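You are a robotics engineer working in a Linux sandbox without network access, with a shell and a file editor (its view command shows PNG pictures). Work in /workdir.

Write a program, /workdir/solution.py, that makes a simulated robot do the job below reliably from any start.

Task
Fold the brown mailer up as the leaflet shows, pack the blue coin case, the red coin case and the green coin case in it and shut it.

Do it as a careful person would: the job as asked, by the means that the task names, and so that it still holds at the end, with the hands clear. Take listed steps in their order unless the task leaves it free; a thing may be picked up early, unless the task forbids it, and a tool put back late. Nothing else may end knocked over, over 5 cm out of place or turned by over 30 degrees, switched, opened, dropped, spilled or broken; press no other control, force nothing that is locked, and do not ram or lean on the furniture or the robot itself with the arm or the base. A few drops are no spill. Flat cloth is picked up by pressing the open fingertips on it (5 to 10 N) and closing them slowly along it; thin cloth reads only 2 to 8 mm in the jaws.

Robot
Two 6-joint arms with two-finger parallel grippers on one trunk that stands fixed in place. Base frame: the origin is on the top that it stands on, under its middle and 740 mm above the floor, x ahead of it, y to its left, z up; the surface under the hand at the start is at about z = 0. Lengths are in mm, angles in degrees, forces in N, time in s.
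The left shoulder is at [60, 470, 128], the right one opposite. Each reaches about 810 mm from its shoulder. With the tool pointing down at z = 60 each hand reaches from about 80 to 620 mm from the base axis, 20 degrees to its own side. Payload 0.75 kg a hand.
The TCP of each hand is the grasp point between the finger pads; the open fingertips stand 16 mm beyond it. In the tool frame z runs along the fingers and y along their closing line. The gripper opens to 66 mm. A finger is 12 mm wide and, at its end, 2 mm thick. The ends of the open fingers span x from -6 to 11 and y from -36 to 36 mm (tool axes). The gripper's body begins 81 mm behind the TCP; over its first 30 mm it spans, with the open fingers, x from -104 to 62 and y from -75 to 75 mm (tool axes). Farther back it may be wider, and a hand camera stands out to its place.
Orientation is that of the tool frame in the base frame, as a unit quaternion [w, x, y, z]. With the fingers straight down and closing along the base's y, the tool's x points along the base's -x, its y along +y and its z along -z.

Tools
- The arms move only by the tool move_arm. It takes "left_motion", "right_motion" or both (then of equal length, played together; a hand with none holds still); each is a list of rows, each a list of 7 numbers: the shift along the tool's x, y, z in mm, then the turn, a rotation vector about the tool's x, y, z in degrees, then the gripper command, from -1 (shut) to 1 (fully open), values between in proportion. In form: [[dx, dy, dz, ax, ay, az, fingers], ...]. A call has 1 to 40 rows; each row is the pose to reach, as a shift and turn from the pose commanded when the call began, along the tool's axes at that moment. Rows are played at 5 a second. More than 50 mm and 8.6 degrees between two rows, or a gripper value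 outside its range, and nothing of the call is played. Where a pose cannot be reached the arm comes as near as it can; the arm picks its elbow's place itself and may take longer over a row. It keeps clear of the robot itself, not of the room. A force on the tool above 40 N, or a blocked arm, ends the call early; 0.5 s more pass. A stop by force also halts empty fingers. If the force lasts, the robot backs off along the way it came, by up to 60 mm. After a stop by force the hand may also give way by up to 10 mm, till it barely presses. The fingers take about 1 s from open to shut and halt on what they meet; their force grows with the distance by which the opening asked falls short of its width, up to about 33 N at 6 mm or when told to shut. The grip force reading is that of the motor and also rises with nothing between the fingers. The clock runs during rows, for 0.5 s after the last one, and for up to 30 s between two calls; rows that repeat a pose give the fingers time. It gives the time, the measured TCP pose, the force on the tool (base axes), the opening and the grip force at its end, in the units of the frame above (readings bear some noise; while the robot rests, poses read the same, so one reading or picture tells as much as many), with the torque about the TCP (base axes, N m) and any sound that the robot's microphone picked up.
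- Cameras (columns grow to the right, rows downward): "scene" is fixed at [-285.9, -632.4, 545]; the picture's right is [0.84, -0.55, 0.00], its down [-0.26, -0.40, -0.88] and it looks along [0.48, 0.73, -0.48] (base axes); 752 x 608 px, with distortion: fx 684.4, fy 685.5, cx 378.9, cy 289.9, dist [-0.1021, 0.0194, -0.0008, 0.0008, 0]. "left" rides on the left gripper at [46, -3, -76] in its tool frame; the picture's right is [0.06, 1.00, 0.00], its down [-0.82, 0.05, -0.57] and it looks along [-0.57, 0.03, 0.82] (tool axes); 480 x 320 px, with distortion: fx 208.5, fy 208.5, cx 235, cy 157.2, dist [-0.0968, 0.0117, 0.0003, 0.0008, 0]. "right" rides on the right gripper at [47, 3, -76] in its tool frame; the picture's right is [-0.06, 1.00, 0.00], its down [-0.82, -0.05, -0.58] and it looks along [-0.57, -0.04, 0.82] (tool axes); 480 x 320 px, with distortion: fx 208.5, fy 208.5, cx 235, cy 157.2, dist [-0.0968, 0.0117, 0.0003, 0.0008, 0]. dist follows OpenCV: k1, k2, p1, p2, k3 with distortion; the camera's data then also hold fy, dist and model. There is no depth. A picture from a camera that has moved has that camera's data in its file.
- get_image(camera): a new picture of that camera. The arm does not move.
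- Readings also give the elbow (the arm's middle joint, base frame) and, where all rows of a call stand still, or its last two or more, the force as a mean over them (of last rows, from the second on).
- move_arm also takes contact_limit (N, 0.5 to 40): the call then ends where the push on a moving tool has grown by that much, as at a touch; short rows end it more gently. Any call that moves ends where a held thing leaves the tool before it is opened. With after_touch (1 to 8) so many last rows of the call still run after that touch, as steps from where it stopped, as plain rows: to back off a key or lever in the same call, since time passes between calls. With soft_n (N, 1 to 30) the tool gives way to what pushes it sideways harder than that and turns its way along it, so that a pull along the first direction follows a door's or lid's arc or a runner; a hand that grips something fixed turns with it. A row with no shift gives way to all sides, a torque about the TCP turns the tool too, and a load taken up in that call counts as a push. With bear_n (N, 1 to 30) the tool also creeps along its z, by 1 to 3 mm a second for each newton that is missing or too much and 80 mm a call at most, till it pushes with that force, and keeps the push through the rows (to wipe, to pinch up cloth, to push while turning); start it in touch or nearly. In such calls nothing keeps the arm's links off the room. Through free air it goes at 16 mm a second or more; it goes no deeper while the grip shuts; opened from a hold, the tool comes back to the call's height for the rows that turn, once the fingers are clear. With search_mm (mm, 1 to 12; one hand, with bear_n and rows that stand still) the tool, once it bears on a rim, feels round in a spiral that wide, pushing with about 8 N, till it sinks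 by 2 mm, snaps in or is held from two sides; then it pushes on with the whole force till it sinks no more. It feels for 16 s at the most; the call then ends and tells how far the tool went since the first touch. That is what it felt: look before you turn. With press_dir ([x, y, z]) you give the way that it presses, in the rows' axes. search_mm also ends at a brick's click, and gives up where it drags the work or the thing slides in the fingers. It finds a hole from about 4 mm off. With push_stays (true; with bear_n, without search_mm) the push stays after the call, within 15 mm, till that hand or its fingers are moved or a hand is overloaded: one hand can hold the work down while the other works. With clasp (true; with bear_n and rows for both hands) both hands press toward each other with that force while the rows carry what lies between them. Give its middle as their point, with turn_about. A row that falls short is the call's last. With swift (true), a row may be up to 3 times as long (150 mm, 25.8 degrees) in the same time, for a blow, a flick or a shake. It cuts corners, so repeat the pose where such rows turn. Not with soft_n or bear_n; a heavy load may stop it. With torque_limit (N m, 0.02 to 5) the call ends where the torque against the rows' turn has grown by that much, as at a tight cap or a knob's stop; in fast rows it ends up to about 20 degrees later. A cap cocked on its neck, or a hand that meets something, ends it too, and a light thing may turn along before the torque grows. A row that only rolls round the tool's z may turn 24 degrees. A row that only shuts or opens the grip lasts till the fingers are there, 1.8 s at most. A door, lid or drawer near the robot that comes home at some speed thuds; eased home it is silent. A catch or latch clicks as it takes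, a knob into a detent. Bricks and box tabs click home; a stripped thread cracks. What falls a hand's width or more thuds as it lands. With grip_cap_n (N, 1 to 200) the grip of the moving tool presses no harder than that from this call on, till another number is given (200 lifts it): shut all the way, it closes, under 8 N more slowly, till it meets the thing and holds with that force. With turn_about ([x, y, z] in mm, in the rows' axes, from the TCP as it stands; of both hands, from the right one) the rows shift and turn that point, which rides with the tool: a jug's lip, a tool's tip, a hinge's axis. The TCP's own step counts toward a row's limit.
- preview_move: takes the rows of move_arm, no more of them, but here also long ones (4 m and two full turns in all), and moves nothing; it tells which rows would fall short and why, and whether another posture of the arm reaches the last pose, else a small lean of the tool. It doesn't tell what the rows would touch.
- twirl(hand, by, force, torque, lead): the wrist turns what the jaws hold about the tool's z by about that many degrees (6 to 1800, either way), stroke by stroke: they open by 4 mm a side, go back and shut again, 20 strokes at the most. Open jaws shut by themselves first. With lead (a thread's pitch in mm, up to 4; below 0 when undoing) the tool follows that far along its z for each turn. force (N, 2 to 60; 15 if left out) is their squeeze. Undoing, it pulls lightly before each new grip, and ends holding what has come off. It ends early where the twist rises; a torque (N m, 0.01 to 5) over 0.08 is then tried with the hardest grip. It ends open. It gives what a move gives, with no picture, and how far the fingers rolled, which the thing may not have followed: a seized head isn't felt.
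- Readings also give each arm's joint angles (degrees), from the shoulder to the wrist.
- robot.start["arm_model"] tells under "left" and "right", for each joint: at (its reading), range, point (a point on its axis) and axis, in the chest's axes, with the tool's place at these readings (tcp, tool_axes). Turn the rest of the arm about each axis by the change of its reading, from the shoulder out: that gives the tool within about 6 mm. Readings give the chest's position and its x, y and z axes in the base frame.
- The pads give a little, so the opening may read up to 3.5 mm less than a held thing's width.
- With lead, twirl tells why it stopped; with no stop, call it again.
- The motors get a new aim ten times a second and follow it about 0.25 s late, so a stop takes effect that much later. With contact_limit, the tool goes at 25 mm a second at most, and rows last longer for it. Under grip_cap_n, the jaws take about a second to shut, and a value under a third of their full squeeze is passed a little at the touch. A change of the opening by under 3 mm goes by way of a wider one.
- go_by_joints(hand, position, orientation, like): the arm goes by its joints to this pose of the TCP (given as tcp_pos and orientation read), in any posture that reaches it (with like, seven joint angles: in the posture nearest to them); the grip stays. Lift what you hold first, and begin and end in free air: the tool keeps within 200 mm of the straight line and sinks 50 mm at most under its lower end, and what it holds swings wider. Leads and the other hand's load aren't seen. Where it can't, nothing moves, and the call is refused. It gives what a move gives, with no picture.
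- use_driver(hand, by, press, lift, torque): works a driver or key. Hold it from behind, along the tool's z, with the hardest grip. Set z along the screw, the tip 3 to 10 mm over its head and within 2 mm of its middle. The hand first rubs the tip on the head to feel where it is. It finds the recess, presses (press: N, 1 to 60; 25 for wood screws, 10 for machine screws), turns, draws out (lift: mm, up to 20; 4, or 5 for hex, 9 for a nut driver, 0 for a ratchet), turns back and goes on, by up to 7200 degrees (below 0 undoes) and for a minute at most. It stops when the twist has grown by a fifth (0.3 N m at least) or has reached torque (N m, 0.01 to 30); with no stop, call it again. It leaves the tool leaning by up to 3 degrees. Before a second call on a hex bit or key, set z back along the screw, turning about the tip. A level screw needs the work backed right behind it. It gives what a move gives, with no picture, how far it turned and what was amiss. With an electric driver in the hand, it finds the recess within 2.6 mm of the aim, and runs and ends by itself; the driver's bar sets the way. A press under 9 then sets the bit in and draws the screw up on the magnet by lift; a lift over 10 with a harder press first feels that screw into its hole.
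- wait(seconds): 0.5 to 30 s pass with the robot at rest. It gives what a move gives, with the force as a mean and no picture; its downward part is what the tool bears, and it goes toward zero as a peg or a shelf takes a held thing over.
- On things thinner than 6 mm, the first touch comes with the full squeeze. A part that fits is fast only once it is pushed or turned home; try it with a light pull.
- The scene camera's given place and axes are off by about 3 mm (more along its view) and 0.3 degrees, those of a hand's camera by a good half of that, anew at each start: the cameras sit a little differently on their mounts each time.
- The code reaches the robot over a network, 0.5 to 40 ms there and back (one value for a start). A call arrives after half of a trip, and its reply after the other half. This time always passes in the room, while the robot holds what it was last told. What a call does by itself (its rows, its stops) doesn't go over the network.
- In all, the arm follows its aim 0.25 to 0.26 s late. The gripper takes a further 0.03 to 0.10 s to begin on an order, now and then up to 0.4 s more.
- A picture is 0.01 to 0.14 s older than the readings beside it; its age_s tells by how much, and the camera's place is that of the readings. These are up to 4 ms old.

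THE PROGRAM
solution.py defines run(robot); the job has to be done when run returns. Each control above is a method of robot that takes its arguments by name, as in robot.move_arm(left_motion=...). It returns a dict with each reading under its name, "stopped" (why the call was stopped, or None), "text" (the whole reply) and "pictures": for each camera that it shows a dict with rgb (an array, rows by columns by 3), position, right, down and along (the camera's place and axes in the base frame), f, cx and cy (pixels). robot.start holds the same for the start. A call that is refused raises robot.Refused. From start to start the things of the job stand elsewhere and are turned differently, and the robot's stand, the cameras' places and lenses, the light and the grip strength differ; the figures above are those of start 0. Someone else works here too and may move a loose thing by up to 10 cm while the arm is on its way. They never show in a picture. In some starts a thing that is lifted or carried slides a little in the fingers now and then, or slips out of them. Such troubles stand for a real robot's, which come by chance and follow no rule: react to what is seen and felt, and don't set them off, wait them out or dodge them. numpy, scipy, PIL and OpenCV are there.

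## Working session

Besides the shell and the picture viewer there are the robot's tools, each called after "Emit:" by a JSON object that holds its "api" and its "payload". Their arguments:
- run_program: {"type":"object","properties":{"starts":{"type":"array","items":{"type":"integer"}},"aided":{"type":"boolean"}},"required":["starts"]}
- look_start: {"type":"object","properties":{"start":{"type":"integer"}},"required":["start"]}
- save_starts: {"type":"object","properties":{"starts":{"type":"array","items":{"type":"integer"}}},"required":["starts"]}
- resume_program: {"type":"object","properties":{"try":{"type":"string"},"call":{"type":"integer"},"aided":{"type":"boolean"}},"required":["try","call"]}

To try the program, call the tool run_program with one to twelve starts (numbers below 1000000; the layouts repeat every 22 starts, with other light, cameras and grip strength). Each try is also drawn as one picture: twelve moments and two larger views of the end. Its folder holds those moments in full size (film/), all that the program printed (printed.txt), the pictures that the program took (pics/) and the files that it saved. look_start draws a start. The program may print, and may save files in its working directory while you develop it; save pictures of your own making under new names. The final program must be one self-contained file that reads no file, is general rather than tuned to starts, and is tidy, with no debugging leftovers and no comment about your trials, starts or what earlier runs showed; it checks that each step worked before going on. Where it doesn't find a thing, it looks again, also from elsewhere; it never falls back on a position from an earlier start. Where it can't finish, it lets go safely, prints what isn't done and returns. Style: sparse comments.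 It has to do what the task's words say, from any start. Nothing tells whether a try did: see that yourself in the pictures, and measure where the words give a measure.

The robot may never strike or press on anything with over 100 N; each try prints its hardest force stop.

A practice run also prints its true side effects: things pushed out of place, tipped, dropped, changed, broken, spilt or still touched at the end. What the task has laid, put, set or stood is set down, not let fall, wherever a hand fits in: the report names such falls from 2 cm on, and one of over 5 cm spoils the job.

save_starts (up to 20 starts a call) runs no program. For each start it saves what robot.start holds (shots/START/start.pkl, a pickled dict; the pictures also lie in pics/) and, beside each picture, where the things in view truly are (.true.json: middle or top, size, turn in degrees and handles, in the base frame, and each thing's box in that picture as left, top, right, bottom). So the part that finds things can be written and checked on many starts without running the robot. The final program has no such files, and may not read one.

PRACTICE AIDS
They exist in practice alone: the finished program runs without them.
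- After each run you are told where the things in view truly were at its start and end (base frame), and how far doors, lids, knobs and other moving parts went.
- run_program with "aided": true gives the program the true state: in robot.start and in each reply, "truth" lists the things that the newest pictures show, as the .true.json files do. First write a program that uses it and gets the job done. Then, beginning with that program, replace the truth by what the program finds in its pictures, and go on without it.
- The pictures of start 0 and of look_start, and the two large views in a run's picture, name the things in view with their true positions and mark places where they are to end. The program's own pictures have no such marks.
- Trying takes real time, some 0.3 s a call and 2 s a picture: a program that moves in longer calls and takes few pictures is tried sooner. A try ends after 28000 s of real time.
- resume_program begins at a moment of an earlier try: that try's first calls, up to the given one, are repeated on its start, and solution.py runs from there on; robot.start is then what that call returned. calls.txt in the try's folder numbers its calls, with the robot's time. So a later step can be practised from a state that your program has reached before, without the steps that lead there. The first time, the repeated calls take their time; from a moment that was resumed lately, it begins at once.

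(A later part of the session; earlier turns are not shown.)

```bash
cd /workdir && cat src/arm.py src/find.py src/dev.py src/par.py src/box.py
```

```text
FRICTION = np.array([.18, .45, .52, .16, .19, .2])
COMPLY = np.array([.25, .14, .16, .23, .23, .5])
SAG = np.array([[0, 0, 0, 0], [-.98, -.87, -.15, -.26], [0, -.3, -.14, .4], [0, 0, -.92, -.16], [0, 0, -.39, -.19], [0, 0, 0, .85]])
TIP = np.array([2.5, 0, 16])

class Stuck(Exception):
    pass

def levers(hand, q):
    pts, axes, p, R = chain(hand, q)
    links = np.array([pts[2] - pts[1], pts[3] - pts[2], p - pts[3], R[:, 0] * 100])
    return axes @ np.cross(links, [0, 0, -1]).T / 300

def jaw(gap): return float(np.clip(gap / 33 - 1, -1, 1))

class Arm:
    """A pose is x, y, z of the point between the fingertips, the three angles of held(), the opening and the force
    that the tips are to exert. The soft joints are led ahead of their aim by their sag, their friction and that force."""

    def __init__(self, rig, hand):
        self.rig, self.hand = rig, hand
        self.offset, self.lean = np.zeros((2, 6))
        self.aim = np.array([0, 0, 0, 100 * SIDE[hand], 0, 0, 66., 0, 0, 0])
        self.resync()

    def resync(self):
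        self.cmd, self.q_aim = self.tcp, self.q
        self.aim = np.r_[self.pose, self.aim[6], 0, 0, 0]

    @property
    def tcp(self):
        r = self.rig.last
        return np.array(r[self.hand + '_tcp_pos']), q2R(r[self.hand + '_orientation'])

    @property
    def q(self): return read_joints(self.rig.last, self.hand)

    @property
    def pose(self): return self.pose_at(self.q)

    def pose_at(self, q):
        p, R = fk(self.hand, q + self.offset)
        w = -R[:, 2]
        lean = w[:2] / max(np.hypot(*w[:2]), 1e-9) * np.degrees(np.arccos(np.clip(w[2], -1, 1)))
        x = vec2R([-lean[1], lean[0], 0]).T @ R[:, 0]
        cam = (np.degrees(np.arctan2(x[1], x[0])) - self.aim[3] + 180) % 360 - 180 + self.aim[3]
        return np.r_[p + R @ TIP, cam, lean]

    def calibrate(self, offset):
        self.offset = offset
        self.aim[:6] = self.pose_at(self.q_aim)

    @property
    def gap(self): return self.rig.last[self.hand + '_finger_gap']

    @property
    def force(self): return np.array(self.rig.last[self.hand + '_ft_force'])

    @property
    def bearing(self): return self.aim[9] < 0

    @property
    def miss(self): return self.pose[:3] - self.aim[:3]

    def solve(self, x, like):
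        R = held(*x[3:6])
        q = ik(self.hand, x[:3] - R @ TIP, R, like)
        if q is None or (q - self.offset < LIMITS[:, 0] + 1).any() or (q - self.offset > LIMITS[:, 1] - 1).any():
            raise Stuck(f'the {self.hand} arm cannot reach {np.round(x[:6])}')
        return q - self.offset

    def led(self, q, load=(0, 0, 0)):
        push = COMPLY * (load @ jacobian(self.hand, q)[:3]) / 1000
        lever = levers(self.hand, q)
        friction = FRICTION + [0, .56 * abs(lever[1] @ [1, .7, .3, 0]), 0, 0, 0, 0]
        return fk(self.hand, q + (SAG * lever).sum(1) + friction * self.lean + push)

    def swing(self, x):
        """Goes by the joints, which also ties later rows to a known commanded pose."""
        q = self.solve(x, self.q_aim)
        self.lean = np.clip((q - self.q_aim) / .15, -1, 1)
        p, R = self.led(q)
        self.rig.read(self.rig.robot.go_by_joints(hand=self.hand, position=p.tolist(), orientation=R2q(R), like=np.insert(q, 2, 0).tolist()))
        self.cmd, self.q_aim, self.aim = (p, R), q, np.r_[x[:6], self.aim[6], 0, 0, 0]

    def route(self, poses, step=12., turn=6., ease=False):
        """Rows of even pace from the present aim through these poses."""
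        way = np.array([self.aim, *poses], float)
        d = np.diff(way, axis=0)
        spin = [np.linalg.norm(rvec(held(*a[3:6]).T @ held(*(a[3:6] + e[3:6] / 8)))) * 8 for a, e in zip(way, d)]
        cost = np.max([np.linalg.norm(d[:, :3], axis=1) / step, np.array(spin) / turn, np.abs(d[:, 6]) / 16], 0)
        s = np.r_[0, np.cumsum(cost + 1e-6)]
        pace = np.ones(max(1, int(np.ceil(s[-1] - 1e-3))))
        if ease: pace = np.r_[.4, pace, .35]
        return list(np.array([np.interp(np.cumsum(pace) / pace.sum() * s[-1], s, c) for c in way.T]).T)

    def commands(self, rows):
        qs = [self.q_aim]
        for x in rows:
            qs.append(self.solve(x, qs[-1]))
        out = []
        for q, x in zip(qs[1:], rows):
            self.lean = np.clip(self.lean + (q - self.q_aim) / .15, -1, 1)
            self.q_aim, self.aim = q, np.array(x, float)
            out.append((*self.led(q, x[7:]), jaw(x[6])))
        return out

    def even(self, commands, step, turn):
        """Splits commands that lie too far apart for one row."""
        a, out = self.cmd, []
        for b in commands:
            d, w = b[0] - a[0], rvec(a[1].T @ b[1])
            n = max(1, int(np.ceil(max(np.linalg.norm(d) / step, np.linalg.norm(w) / turn))))
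            out += [(a[0] + d * k / n, a[1] @ vec2R(w * k / n), b[2]) for k in range(1, n + 1)]
            a = b
        return out

    def play(self, rows, swift=False):
        commands = self.even(self.commands(rows), *((140, 25) if swift else (48, 8.4)))
        for i in range(0, len(commands), 40):
            (p0, R0), part = self.cmd, commands[i:i + 40]
            motion = [[*map(float, R0.T @ (p - p0)), *map(float, rvec(R0.T @ R)), g] for p, R, g in part]
            reply = self.rig.read(self.rig.robot.move_arm(**{self.hand + '_motion': motion}, swift=swift))
            self.cmd = part[-1][:2]
            if reply['stopped'] or 'out of reach' in reply['text']:
                self.resync()
                raise Stuck(str(reply['stopped'] or 'out of reach'))

    def follow(self, poses, step=12., turn=6.): self.play(self.route(poses, step, turn))

    def travel(self, *poses): self.play(self.route(poses, 42, 13, True), swift=True)

    def moved(self, dx=0., dy=0., dz=0., gap=None):
        x = self.aim.copy()
        x[:3] += dx, dy, dz
        if gap is not None: x[6] = gap
        return x

    def press(self, z, force):
        """Comes down on a surface at about this height and goes on pressing on it."""
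        while self.force[2] < 7 or self.pose[2] > z + 6:
            if self.aim[2] < z - 22: raise Stuck(f'the {self.hand} hand found nothing to press on')
            self.follow([self.moved(dz=-1.5)])
        self.rig.robot.say('      touch', self.hand, round(self.pose[2] - z, 1), round(self.aim[2] - z, 1), self.force)  # dev
        self.bear(self.pose[2], force)

    def bear(self, z, force):
        x = np.r_[self.aim[:2], z, self.aim[3:9], -force]
        self.q_aim = self.solve(x, self.q_aim)
        self.follow([x])

    def unload(self, dz=8.):
        x = self.moved()
        x[2], x[7:] = max(x[2], self.pose[2]) + dz, 0
        return x

class Rig:
    """Both arms, the latest readings, and the number of clicks heard so far."""
    def __init__(self, robot):
        self.robot, self.last, self.clicks = robot, robot.start, 0
        self.left, self.right = Arm(self, 'left'), Arm(self, 'right')

    def read(self, reply):
        self.last = reply
        self.clicks += sum(line.count('click') for line in reply['text'].split('\n') if line.startswith('heard'))
        return reply

CASES = {'blue': (84, 46), 'red': (60, 44), 'green': (44, 44)}
CASE_HEIGHT, TRAY = 16, 4
# The card's glow warms all in the box. Each colour is sought there with the card balanced to this tint.
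CARD_TINT = {'blue': (.78, .7, .485), 'red': (1, .725, .485), 'green': (.97, .725, .47)}

def coloured(rgb, colour):
    r, g, b = np.moveaxis(cv2.GaussianBlur(rgb.astype(np.float32), (0, 0), .7) + 6, 2, 0)
    if colour == 'blue': return (b > 1.03 * r) & (b > 1.05 * g)
    if colour == 'green': return (g > r) & (g > 1.13 * b)
    return (r > 1.45 * g) & (g - b < .27 * (r - g))

def sample(cam, image, points):
    uv = cam.project(points).astype(np.float32)
    return cv2.remap(image.astype(np.float32), uv[..., 0], uv[..., 1], cv2.INTER_LINEAR)

def plane(xs, ys, z): return np.stack([*np.meshgrid(xs, ys), np.full((len(ys), len(xs)), z)], 2)

def table_edge(tracker, shots):
    """Where the table begins, along x."""
    xs, slope = np.arange(-110, -20, .5), 0
    grid, (origin, B) = plane(xs, np.arange(60, 380, 2.), 0), tracker.box(tracker.x)
    cell = np.clip(np.round((((grid - origin) @ B)[..., :2] + [140, 220]) * 2), 0, 879).astype(int)
    for shot in shots:
        cam = tracker.placed(shot)
        bare = cv2.erode(np.uint8((SHEET[cell[..., 1], cell[..., 0]] < 0) & (sample(cam, shot.unhidden, grid) > .99)), np.ones((5, 21)))
        slope += (np.gradient(sample(cam, shot.tone, grid), axis=1) * bare[..., None]).sum(0)
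    return xs[np.argmax(gaussian_filter1d(np.linalg.norm(slope, axis=1), 3))]

class CaseView:
    """A picture that is searched for coin cases."""
    def __init__(self, shot, cam):
        self.cam, self.unhidden = cam, shot.unhidden
        self.masks = {colour: coloured(cam.rgb, colour) * shot.unhidden for colour in CASES}
        self.maps = np.array([np.where(shot.unhidden > 0, edge, .3) for edge in shot.edginess(.06)])

    def spots(self, colour, floor):
        """Places where a patch of this colour about as large as a case lies."""
        grid = plane(np.arange(-70, 370, 3.), np.arange(-430, 400, 3.), floor + 12)
        plan, r = sample(self.cam, self.masks[colour], grid), 3 * np.hypot(*np.mgrid[-24:25, -24:25])
        disc, ring = r < 48, (r > 58) & (r < 72)
        lump = cv2.filter2D(cv2.GaussianBlur(plan, (0, 0), 3), -1, disc / disc.sum() - 1.6 * ring / ring.sum())
        top = (lump == cv2.dilate(lump, np.ones((19, 19)))) & (lump > .03)
        return grid[top][np.argsort(-lump[top])[:3], :2]

    def scan(self, colour, floor, place, steps, turns):
        view, half, parts = (self.cam.p - [*place[:2], floor]) @ rz(place[2]), np.array(CASES[colour]) / 2, []
        for out in cs(np.arange(0, 360, 90)).T:
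            along = np.array([-out[1], out[0]])
            for z in [CASE_HEIGHT] + [0] * bool(view[:2] @ out > .15 * view[2]):
                parts += [[*(out + t * along) * half, floor + z, *along, 0] for t in np.linspace(-.8, .8, 9)]
        return scan(self.cam, self.maps, *np.split(np.array(parts), 2, 1), place, place[2], steps, turns)[0]

    def fit(self, colour, floor, spot, yaws, reach):
        """The best fit of a case's outline near a spot: how well its edges and its colour match, and its place."""
        best = max((self.scan(colour, floor, [*spot, yaw], np.arange(-reach, reach + 1, 2.), np.arange(-12, 15, 6.)) for yaw in yaws), key=lambda f: f[0])
        edges, *place = self.scan(colour, floor, best[1:], np.arange(-3, 3.1, .5), np.arange(-5, 5.1, 1))
        top = plane(*[np.linspace(-k, k, 20) / 2 for k in CASES[colour]], floor + 10) @ rz(place[2]).T + [*place[:2], 0]
        shares = {c: sample(self.cam, mask, top).mean() for c, mask in self.masks.items()}
        around = np.c_[cs(np.arange(0, 360, 10)).T * (np.array(CASES[colour]) * .7 + 14), np.full(36, floor + 10)] @ rz(place[2]).T + [*place[:2], 0]
        return edges, shares.pop(colour) - max(shares.values()) - 3 * sample(self.cam, self.masks[colour], around[None]).mean(), np.array(place)

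def find_case(views, colour, floor):
    """The place and bearing of a coin case, or None."""
    found = [(0, None)]
    for view in views:
        for spot in view.spots(colour, floor):
            edges, tint, place = view.fit(colour, floor, spot, range(0, 180, 30), 22)
            if edges > .7 and tint > .08: found.append((edges + .3 * min(tint, .5), place))
    return max(found, key=lambda f: f[0])[1]

import pickle, base64, traceback, inspect, time
np.set_printoptions(precision=1, suppress=True, linewidth=200)
def key_of(k):
    k = k.replace('brown mailer ', '')
    s = 1 if k.startswith('left ') else -1 if k.startswith('right ') else 0
    n = k.split(' ', 1)[1] if s else k
    n = {'outer wall': 'outer', 'inner wall': 'inner', 'wall top': 'top', 'lid wing': 'wing', 'back wall': 'back', 'front wall': 'front', 'tuck flap': 'tuck'}.get(n, n)
    return (n, s) if s else n
def nm(k): return k if isinstance(k, str) else 'RL'[k[1] > 0] + {'back ear': 'be', 'front ear': 'fe'}.get(k[0], k[0])
class Spy:
    def __init__(self, robot):
        self._r = robot; self.start = robot.start; self.Refused = robot.Refused
        self.log = [('start', {}, robot.start)]; self.n = 0; self.t = robot.start.get('t')
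        self.out = open('notes.txt', 'w'); self.marks = []; self.seen = {}; self.shown = {}; self.troubles = 0; SPY.append(self)
    def __getattr__(self, name):
        f = getattr(self._r, name)
        def g(**kw):
            r = f(**kw); self.n += 1; self.t = r.get('t') or self.t
            self.log.append((name, kw, r))
            for t in r.get('truth') or []: self.seen[t['name']] = t
            for l in r['text'].split('\n'):
                if not l.startswith(('left_', 'right_', 't:', 'chest', 'taken', 'stops so far')) and 'joints allow' not in l and l.strip() and not l.startswith('truth'): self.say('   #', self.n, l[:200])
            return r
        return g
    def say(self, *a):
        print(*a, file=self.out, flush=True)
    def save(self):
        pickle.dump(self.log, open('log.pkl', 'wb')); pickle.dump(self.marks, open('marks.pkl', 'wb'))
def where():
    return '<'.join(f.function for f in inspect.stack()[2:] if isinstance(f.frame.f_locals.get('self'), Job) and f.function not in ('look', 'attempt', 'log', 'note', '<lambda>'))
def describe(self, tag, est):
    spy = self.robot; seen, spy.seen = spy.seen, {}
    m = seen.get('brown mailer'); B = rz(self.place[2]); line = f'[{spy.n}] {tag} {self.place.round(0)}'
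    if m:
        line += f" d{self.place - [*m['centre'][:2], (m['yaw'] + 270) % 360 - 180]}" + (f" tilt {m['tilt']}" if m['tilt'] else '')
    for k, t in sorted(seen.items()):
        if 'now' in t and k.startswith('brown mailer'):
            k = key_of(k); e = self.angles[k]; new = abs(t['now'] - spy.shown.get(k, 0)) > 1.5
            if new: spy.shown[k] = t['now']
            if est and abs(e - t['now']) > 2.5: line += f" {nm(k)}={t['now']:.0f}!{e:.0f}"
            elif new: line += f" {nm(k)}={t['now']:.0f}"
        if 'case' in k and m and np.hypot(*(np.array(t['centre'][:2]) - m['centre'][:2])) < 120:
            now = np.r_[B.T @ (np.array(t['centre']) - [*m['centre'][:2], 0]), (t['yaw'] - m['yaw']) % 180 - 90, t['tilt']].round()
            if np.abs(now - spy.shown.get(k, 999)).max() > 2: line += f" {k.split()[0]}{now}"; spy.shown[k] = now
    for a in (self.left, self.right):
        if not est and a.aim[2] < 170 or np.abs(a.miss).max() > 4: line += f" | {a.hand[0]} miss{B.T @ a.miss} F{(B.T @ a.force).round(0)} g{a.gap}"
    spy.marks.append((spy.n, tag, self.tracker.x.copy(), est))
    return line.replace('[ ', '[').replace('. ', ' ').replace('.]', ']').replace('  ', ' ').replace('  ', ' ')
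def dev_log(self, found):
    T = self.tracker
    fits = getattr(T, 'fits', [])
    self.robot.say(describe(self, where(), True), f"q={T.quality[0]}/{T.quality[1]:.2f}", '' if found else 'LOST', *[f'{f[0]:.0f}' for f in fits if len(fits) > 1])
def dev_note(self, tag, *arms):
    if NOTES:
        for a in arms: self.robot.get_image(camera=a.hand)
        self.robot.say(describe(self, '  ' + tag, False))
    if tag in FAULTS: FAULTS.remove(tag); raise Stuck('injected at ' + tag)
def dev_trouble(self, e):
    self.robot.say('TROUBLE', repr(e), ' '.join(f'{f.name}:{f.lineno}' for f in traceback.extract_tb(e.__traceback__)[1:]))
    for c in ('scene', 'left', 'right'): self.robot.get_image(camera=c)
    self.robot.say(describe(self, 'trouble', False))
    self.robot.troubles += 1
    if self.robot.troubles > TROUBLES: raise SystemError('too many troubles')
def dev_case(self, colour, place, *more):
    t = self.robot.seen.get(colour + ' coin case'); self.robot.seen = {}
    self.robot.say(f'[{self.robot.n}]   case', colour, place, t and (t['centre'], t['yaw']), *[round(m, 2) for m in more])
Job.log, Job.note, Job.log_case, Job.trouble = dev_log, dev_note, dev_case, dev_trouble
_print = print
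def print(*a, **k):
    _print(*a, **k)
    if not k and SPY and str(a[0]).startswith("While"): SPY[0].say(*a)
SPY = []
def snap(job):
    d = {k: v for k, v in job.__dict__.items() if k not in ('robot', 'rig', 'left', 'right', 'tracker')}
    d['arms'] = {a.hand: {k: v for k, v in a.__dict__.items() if k != 'rig'} for a in (job.left, job.right)}
    d['last'] = {k: v for k, v in job.rig.last.items() if k not in ('pictures', 'truth')}
    d['heard'] = job.rig.clicks
    d['tracker'] = job.tracker.x, job.tracker.P
    return pickle.dumps(d)
def run(robot):
    spy = Spy(robot); job = Job(spy); table = {k.replace(' ', '_'): v for k, v in job.steps().items()}; steps = list(table)
    if SNAP:
        d = pickle.loads(base64.b64decode(SNAP[2])); spy.n = SNAP[1]; steps = steps[steps.index(SNAP[0]):]
        for h, a in d.pop('arms').items(): getattr(job, h).__dict__.update(a)
        job.rig.last = d.pop('last'); job.rig.clicks = d.pop('heard', 0); d.pop('clicks', 0); job.tracker.x, job.tracker.P = d.pop('tracker'); job.__dict__.update(d)
    t0 = time.time()
    try:
        for s in steps:
            open(f'snap_{s}.pkl', 'wb').write(pickle.dumps((s, spy.n, base64.b64encode(snap(job)).decode())))
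            spy.say('==', s, spy.n, spy.t, round(time.time() - t0))
            if s == UNTIL: break
            if not job.attempt(table[s]): spy.say('GAVE UP', s); print('GAVE UP', s); break
        else: open('snap_end.pkl', 'wb').write(pickle.dumps(('end', spy.n, base64.b64encode(snap(job)).decode()))); spy.say('== end', spy.n, spy.t)
    except Exception as e:
        spy.say('ERROR', repr(e), ' '.join(f'{f.name}:{f.lineno}' for f in traceback.extract_tb(e.__traceback__)[1:])); print('ERROR', e)
        try:
            for c in ('scene', 'left', 'right'): spy.get_image(camera=c)
            spy.say(describe(job, 'error', False))
        except Exception: pass
    spy.save()
    return job

HANDS = ('left', 'right')
ZERO_SPREAD = np.array([.8, .5, .7, 1.6, 1.3, 2.8])
PLAY_SPREAD = np.array([.1, .07, .13, .12, .2, .15])
TRUST, CLUTTER = .3, .25
FINGER = np.array([[-18, -1, -38], [-5, -1, 16], [10, -1, 16], [10, 2, 16], [18, 24, -36]])

def both(half): return half + [(u, -v) for u, v in half[::-1]]

def blank():
    """Each panel's parent, a point on its crease, the way out from it, and its outline, all on the flat blank.
    u runs toward the lid and v to the left of that."""
    notch = [(-112.3, 10), (-105, 7), (-102, 0.01)]
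    panels = {
        'base': (None, None, None, both([(-55.5, 93.4), (55.5, 93.4)])),
        'front': ('base', (-55.5, 0), (-1, 0), both([(-55.5, 89.8), (-112.3, 89.8)] + notch)),
        'back': ('base', (55.5, 0), (1, 0), both([(55.5, 89.8), (113.4, 89.8)])),
        'lid': ('back', (113.4, 0), (1, 0), both([(113.4, 82), (221.1, 82)])),
        'tuck': ('lid', (221.1, 0), (1, 0), both([(221.1, 76.5), (255, 76.5), (266.5, 71.5), (272, 60)]))}
    for s in (1, -1):
        def add(name, parent, v, outline):
            panels[name, s] = (parent, (0, s * v), (0, s), [(a, s * b) for a, b in outline])
        ear = [(58.5, 89.8), (58.5, 137.7), (62, 141.2), (94, 141.2), (109, 116), (111, 89.8)]
        add('back ear', 'back', 89.8, ear)
        add('front ear', 'front', 89.8, [(-a, b) for a, b in ear])
        add('outer', 'base', 93.4, [(-56.8, 93.4), (-56.8, 151.2), (56.8, 151.2), (56.8, 93.4)])
        add('top', ('outer', s), 151.2, [(-52.5, 151.2), (-52.5, 158.2), (52.5, 158.2), (52.5, 151.2)])
        add('inner', ('top', s), 158.2, [(-52.5, 158.2), (-50.5, 214), (-39, 214), (-38, 216.6), (-20, 216.6), (-19, 214),
                                         (19, 214), (20, 216.6), (38, 216.6), (39, 214), (50.5, 214), (52.5, 158.2)])
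        add('wing', 'lid', 82, [(117, 82), (117.5, 90), (120, 96), (129.5, 108), (146, 120), (162.5, 132.3), (197.6, 132.3), (216, 82)])
    return panels

PANELS = blank()
CARD = 3.
SLOTS = [[(a * u, b * v) for u, v in ((17, 84.5), (41, 84.5), (41, 88.5), (17, 88.5))] for a in (1, -1) for b in (1, -1)]

def fold(angles):
    """For each panel, the turn and shift that take it from the flat blank to its place at these angles."""
    out = {}
    for name, (parent, at, way, _) in PANELS.items():
        if parent is None:
            out[name] = np.eye(3), np.zeros(3)
            continue
        A, t = out[parent]
        h = np.array([*at, CARD / 2])
        R = rot([way[1], -way[0], 0], angles.get(name, 0))
        out[name] = A @ R, t + A @ (h - R @ h)
    return out

def held(cam, lu=0, lv=0):
    """A hand that points down with its camera toward this bearing, then leans its wrist toward +u and +v."""
    return vec2R([-lv, lu, 0]) @ rz(cam) @ np.diag([1., -1, -1])
```

```bash
cd /workdir && for s in 49 56 59 61; do echo "=== $s"; sed -n '/== right_back_ear/,/== right_front_ear/p' runs/061_start$s/notes.txt | cut -c1-260; done; grep -n TROUBLE runs/061_start*/notes.txt | cut -c1-220
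```

```text
=== 49
== right_back_ear 164 231.6 679
[168] hold_front<right_back_ear [60 193 22] d[-1.1 -1.3 1 ] Lbe=-12 Lfe=-8!-3 tuck=1!5 q=117/0.67 
      weak (18, np.float64(0.4371731619049414))
[177] ear<right_back_ear [153 193 39] d[-1.9 -1.4 0.8] back=89 front=88 Lfe=-8!-3 tuck=1!5 q=45/0.75 
      weak (163, np.float64(0.38968469034456815))
[184] check<ear<right_back_ear [153 192 39] d[-1.9 -2.5 0.9] back=78 Lfe=-8!-3 Rbe=98!88 q=46/0.70  12 12 12
== upright_back_wall 184 261.2 796
      weak (163, np.float64(0.43960322037081545))
[190] hold_for_right_side<straighten_back [148 171 49] d[-1.3 -3.6 0.2] Lfe=-8!-3 Rbe=96!88 q=44/0.77 
TROUBLE Stuck('the right hand did not get hold') straighten_back:1166 pinch:840
[196] trouble [148 171 49] d[-1.3 -3.6 0.2] Rbe=87 | l miss[1.7 0.8 -1.4] F[0 -0 7] g2.3 | r miss[2.3 -0.8 2.7] F[-2 -0 2] g7.7
[206] find_box [150 173 49] d[0.9 -2.3 -0.1] back=78!84 front=84!87 Lfe=-8!-3 tuck=1!7 q=164/0.55  15 16 1 6 8 6 -4 -4 -6 -19 3 -6 -5 -8 -0
[211] hold_front<hold_for_right_side<straighten_back [147 173 49] d[-1.6 -1.8 0.2] back=78!84 Lfe=-8!-3 tuck=1!7 q=116/0.64 
      weak (158, np.float64(0.4373461367228995))
[219] hold_for_right_side<straighten_back [148 174 49] d[-2 -2.2 1 ] back=78!85 front=88 Lfe=-8!-3 q=45/0.70 
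TROUBLE Stuck('the right hand did not get hold') straighten_back:1166 pinch:840
[225] trouble [148 174 49] d[-2 -2.2 1 ] | l miss[3 0.7 0.4] F[-5 -2 2] g1.8 | r miss[2.1 -1.6 0.5] F[-6 -3 1] g7.1
[235] find_box [151 175 49] d[0.5 -0.7 1 ] front=84!87 Lfe=-8!-3 Rbe=90 q=202/0.63  18 26 7 14 -6 6 -1 -9 6 -9 7 -3 -3 -7 8
[240] hold_front<hold_for_right_side<straighten_back [149 175 49] d[-0.9 -1.5 1 ] Lfe=-8!-3 q=122/0.67 
      weak (171, np.float64(0.43430090079374273))
[248] hold_for_right_side<straighten_back [149 175 49] d[-0.8 -2.3 0.9] front=88 Lfe=-8!-3 q=44/0.75 
TROUBLE Stuck('the right hand did not get hold') straighten_back:1166 pinch:840
[254] trouble [149 175 49] d[-0.8 -2.3 0.9] Rbe=88 | l miss[2.3 0.3 1.4] F[-4 -3 2] g2.1 | r miss[1.9 -0 0.3] F[-3 -2 2] g7.4
[264] find_box [151 176 48] d[0.6 -1.6 0.4] back=78!84 front=84!87 Lfe=-8!-3 lid=8!11 q=177/0.55  15 -4 4 1 1 8 -0 -2 5 -8 7 -4 -2 -8 -13
[269] hold_front<hold_for_right_side<straighten_back [149 176 49] d[-0.5 -2.3 0.6] back=78!83 Lfe=-8!-3 lid=8!11 q=119/0.60 
[275] hold_for_right_side<straighten_back [150 177 48] d[-1 -0.6 0 ] front=88 Lfe=-8!-3 q=156/0.47 
TROUBLE Stuck('the right hand did not get hold') straighten_back:1166 pinch:840
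[281] trouble [150 177 48] d[-1 -1.6 0 ] | l miss[2.9 0.1 -0.7] F[-5 -1 -0] g2.0 | r miss[3.5 -0.9 1.5] F[-8 -4 2] g7.7
GAVE UP upright_back_wall
=== 56
== right_back_ear 95 142.5 347
[99] hold_front<right_back_ear [61 192 20] d[6.8 1.9 0.3] Rfe=2!-1 tuck=1!4 q=114/0.69 
      weak (21, np.float64(0.3287565565200809))
[108] ear<right_back_ear [156 194 39] d[6.1 2.9 -0.1] back=85 front=88 tuck=1!4 q=46/0.74 
[113] check<ear<right_back_ear [155 195 39] d[5 3.7 0.1] back=75 Rbe=89 q=177/0.57  21 11 16
== upright_back_wall 113 171.3 394
[117] hold_for_right_side<straighten_back [146 171 49] d[5.2 3.4 0.1] q=154/0.62 
[124] check<straighten_back [146 170 49] d[5.4 2.8 0.6] back=84 q=186/0.69  36 21 19
== right_front_ear 124 184.1 417
=== 59
== right_back_ear 93 143.3 344
[97] hold_front<right_back_ear [68 193 21] d[5.3 -5 0.3] front=66!85 q=123/0.64 
      weak (37, np.float64(0.336237319785754))
[106] ear<right_back_ear [162 193 39] d[6.2 -5.8 -0.1] back=85 front=88 q=44/0.78 
[111] check<ear<right_back_ear [162 196 39] d[5.7 -4.2 -0.7] back=74 Rbe=86 q=157/0.65  26 17 16
== upright_back_wall 111 173.1 389
[115] hold_for_right_side<straighten_back [155 172 49] d[4.6 -3.5 -0 ] q=162/0.66 
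[122] check<straighten_back [154 171 49] d[4.1 -3.7 -0.2] back=84 q=196/0.71  41 27 24
== right_front_ear 122 186.2 412
=== 61
== right_back_ear 131 184.4 464
[135] hold_front<right_back_ear [55 195 21] d[1.4 1.3 0 ] front=68!85 tuck=1!4 q=124/0.64 
      weak (11, np.float64(0.5678925465525911))
[144] ear<right_back_ear [152 193 39] d[0.9 2.3 0.1] back=85!87 front=89 tuck=1!4 q=44/0.76 
[149] check<ear<right_back_ear [151 194 39] d[-1 1.6 -0.7] back=74 Rbe=89 q=172/0.60  24 20 12
== upright_back_wall 149 213.2 513
[153] hold_for_right_side<straighten_back [145 171 49] d[-0.8 0.7 0 ] q=168/0.65 
[160] check<straighten_back [145 168 48] d[-0.8 -0.1 0.5] back=84 q=183/0.67  34 22 20
== right_front_ear 160 226.0 537
runs/061_start49/notes.txt:46:TROUBLE Stuck('the right hand did not get hold') straighten_back:1166 pinch:840
runs/061_start49/notes.txt:52:TROUBLE Stuck('the right hand did not get hold') straighten_back:1166 pinch:840
runs/061_start49/notes.txt:58:TROUBLE Stuck('the right hand did not get hold') straighten_back:1166 pinch:840
runs/061_start49/notes.txt:63:TROUBLE Stuck('the right hand did not get hold') straighten_back:1166 pinch:840
runs/061_start50/notes.txt:61:TROUBLE Stuck('stopped in row 6 (right hand): the force on the tool passed its limit at 46 N (the readings are from after the stop); the commanded pose is now the measured one') <lambda>:154
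runs/061_start50/notes.txt:67:TROUBLE Stuck('stopped in row 6 (right hand): the force on the tool passed its limit at 43 N (the readings are from after the stop); the commanded pose is now the measured one') <lambda>:154
runs/061_start50/notes.txt:73:TROUBLE Stuck('stopped in row 6 (right hand): the force on the tool passed its limit at 42 N (the readings are from after the stop); the commanded pose is now the measured one') <lambda>:154
runs/061_start50/notes.txt:79:TROUBLE Stuck('stopped in row 6 (right hand): the force on the tool passed its limit at 43 N (the readings are from after the stop); the commanded pose is now the measured one') <lambda>:154
runs/061_start56/notes.txt:60:TROUBLE Stuck('the blue coin case is not where it was') <lambda>:1540 pack:1361 pick:1348
runs/061_start56/notes.txt:71:TROUBLE Stuck('the right hand did not get hold') <lambda>:1540 pack:1361 pick:1351 pinch:840
runs/061_start59/notes.txt:72:TROUBLE Stuck('the right hand did not get hold') <lambda>:1540 pack:1361 pick:1351 pinch:840
runs/061_start61/notes.txt:77:TROUBLE Stuck('the right hand did not get hold') <lambda>:1540 pack:1361 pick:1351 pinch:840
runs/061_start62/notes.txt:14:TROUBLE Stuck('stopped in row 4 (left hand): the force on the tool passed its limit at 40 N (the readings are from after the stop); the commanded pose is now the measured one') front_wall:98
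runs/061_start63/notes.txt:90:TROUBLE Stuck('the left hand did not get hold') tuck:1443 pinch:840
```

```bash
cd /workdir && cat runs/061_start49/notes.txt | cut -c1-250 | head -44; cat pv.py; cat lg.py
```

```text
== finding_the_mailer 0 0.0 0
[4] find_box<survey [126 248 1] d[0.3 -1.7 -2.8] q=185/0.67  32 -2 -1 29 -2
[6] survey [123 249 4] d[-3 -0.5 -0.4] q=175/0.65 
[9] survey [125 248 4] d[-1.1 -1.6 -0.1] q=151/0.66 
[11] survey [126 249 5] d[-0.2 -1 0.5] q=193/0.68 
      edge -63.5 [-0.5  0.1  0.   2.1  0.   1.4] [ 0.4 -0.  -0.2 -0.  -1.6  0.4]
== freeing_it_of_the_cloth 12 21.4 42
[14] free_of_cloth [124 249 4] d[-2.1 -1.2 0.3] q=183/0.66 
      touch left -1.1 -4.0 [ 0.3 -1.2 13.9]
      touch right 3.2 -2.5 [-1.2 -1.4  7.7]
[37]   cloth 139 [334. 332.   3.]
      touch left 0.2 0.5 [-0.9 -1.1  8.4]
[47]   cloth 110 [352. 284.   3.]
      touch left 2.8 2.0 [ 1.5 -1.3  7.7]
[56]   cloth 137 [352. 284.   3.]
      touch left 3.2 0.5 [ 2.2 -0.4 11.4]
[66]   cloth 134 [352. 287.   3.]
      touch left 4.3 3.5 [ 0.9 -1.8  7.1]
[74]   cloth 122 [352. 284.   3.]
      touch left 3.8 2.0 [-2.5  1.3  8.7]
[85] find_box<free_of_cloth [75 263 -4] d[-1.2 0.1 0.3] q=185/0.65  30 -4 1 26 -1
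== front_wall 85 110.7 361
[87] lay_out<front_wall [75 260 -4] d[-1.3 -2.7 0.3] q=167/0.66 
      touch left 1.9 2.0 [-0.7  1.6  8.4]
[93] lay_out<front_wall [25 201 -4] d[-3.7 -5.3 0.1] | l miss[5 6.1 0.1] F[5 14 21] g0.0 q=114/0.66 
      touch right 1.8 -5.5 [1.4 0.6 7.8]
[106] front_wall [25 204 -4] d[-2.1 -2.4 0.4] q=221/0.56 
[113] check<front_wall [26 202 -4] d[-2.9 -1.6 0.1] front=84 Lfe=-8!-1 Rfe=-8 q=244/0.62  38 27 28
== back_wall 115 154.7 436
[117] to_back_station<back_wall<press_back [26 201 -4] d[-3.1 -0.7 0.1] Lfe=-8!-1 q=171/0.67 
[122] to_back_station<back_wall<press_back [58 193 21] d[-2.8 -0.3 0.5] tilt 1 front=89 Lfe=-8!-1 q=98/0.71 
      touch right 2.1 -5.5 [ 2.1 -0.1  8.2]
[144] back_wall<press_back [62 197 21] d[-0.1 -0.9 0.1] back=8 front=84 Lfe=-8!-2 q=288/0.62 
[152] check<back_wall<press_back [61 196 21] d[-1.5 -0.8 0.5] back=81 lid=8 tuck=1!6 q=286/0.63  40 22 20
[155] press_back [60 196 22] d[-2.2 -1.4 0.7] tuck=1!6 q=213/0.57 
[161] check<press_back [59 195 22] d[-2.4 -1.1 1.1] back=92 front=80 lid=9!6 Rbe=-12 tuck=1!6 q=228/0.58  28 11 9
== right_back_ear 164 231.6 679
[168] hold_front<right_back_ear [60 193 22] d[-1.1 -1.3 1 ] Lbe=-12 Lfe=-8!-3 tuck=1!5 q=117/0.67 
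      weak (18, np.float64(0.4371731619049414))
[177] ear<right_back_ear [153 193 39] d[-1.9 -1.4 0.8] back=89 front=88 Lfe=-8!-3 tuck=1!5 q=45/0.75 
      weak (163, np.float64(0.38968469034456815))
[184] check<ear<right_back_ear [153 192 39] d[-1.9 -2.5 0.9] back=78 Lfe=-8!-3 Rbe=98!88 q=46/0.70  12 12 12
== upright_back_wall 184 261.2 796
      weak (163, np.float64(0.43960322037081545))
"""pv.py RUN n1,n2,... [scale] [cols]: logged pictures with the estimate drawn in (n or n- for plain)"""
from tv import *
import glob
ims=[];labs=[]
for arg in sys.argv[1].split('+'):
    run,ns=arg.split(':'); d=glob.glob(f'/workdir/runs/{run}')[0]; log=pickle.load(open(d+'/log.pkl','rb')); marks=pickle.load(open(d+'/marks.pkl','rb'))
    n0=int([l for l in open(d+'/notes.txt') if l.startswith('==')][0].split()[2])
    for n in ns.split(','):
        plain=n.endswith('-'); n=int(n.rstrip('-')); name,kw,r=log[n-n0]; last=[l[2] for l in log[:n-n0] if l[0]!='get_image'][-1]
        s=Shot(kw['camera'],r['pictures'][kw['camera']],last); m=next(m for m in marks if m[0]>=n); T=Tracker()
        sc=float(sys.argv[2]) if len(sys.argv)>2 else 1
        if s.name=='scene': sc*=.64
        ims.append(cv2.resize(s.cam.rgb,None,fx=sc,fy=sc,interpolation=cv2.INTER_AREA) if plain else overlay(T,s,m[2],sc=sc)); labs.append(f'{run} {n} {s.name} {m[1][:20]}')
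sheet(ims,int(sys.argv[3]) if len(sys.argv)>3 else 3,labels=labs)
import sys,pickle,numpy as np
np.set_printoptions(precision=1,suppress=True,linewidth=200)
run,a,b=sys.argv[1],int(sys.argv[2]),int(sys.argv[3]); hands=sys.argv[4:] or ['left','right']
import glob
log=pickle.load(open(glob.glob(f'/workdir/runs/{run}')[0]+'/log.pkl','rb'))
for i in range(a,min(b+1,len(log))):
    n,kw,r=log[i]
    s=f'{i} {n[:6]} '+' '.join(f'{k[0]}{len(v)}' for k,v in kw.items() if k.endswith('motion'))+f" t={r.get('t')}"
    for h in hands:
        if h+'_tcp_pos' in r: s+=f" {h[0]}{np.array(r[h+'_tcp_pos'])} F{np.array(r[h+'_ft_force']).round(0)} g{r[h+'_finger_gap']}"
    for t in r.get('truth') or []:
        if t['name']=='brown mailer': s+=f" box{np.array(t['centre'][:2])} {t['yaw']}"
    print(s)
```

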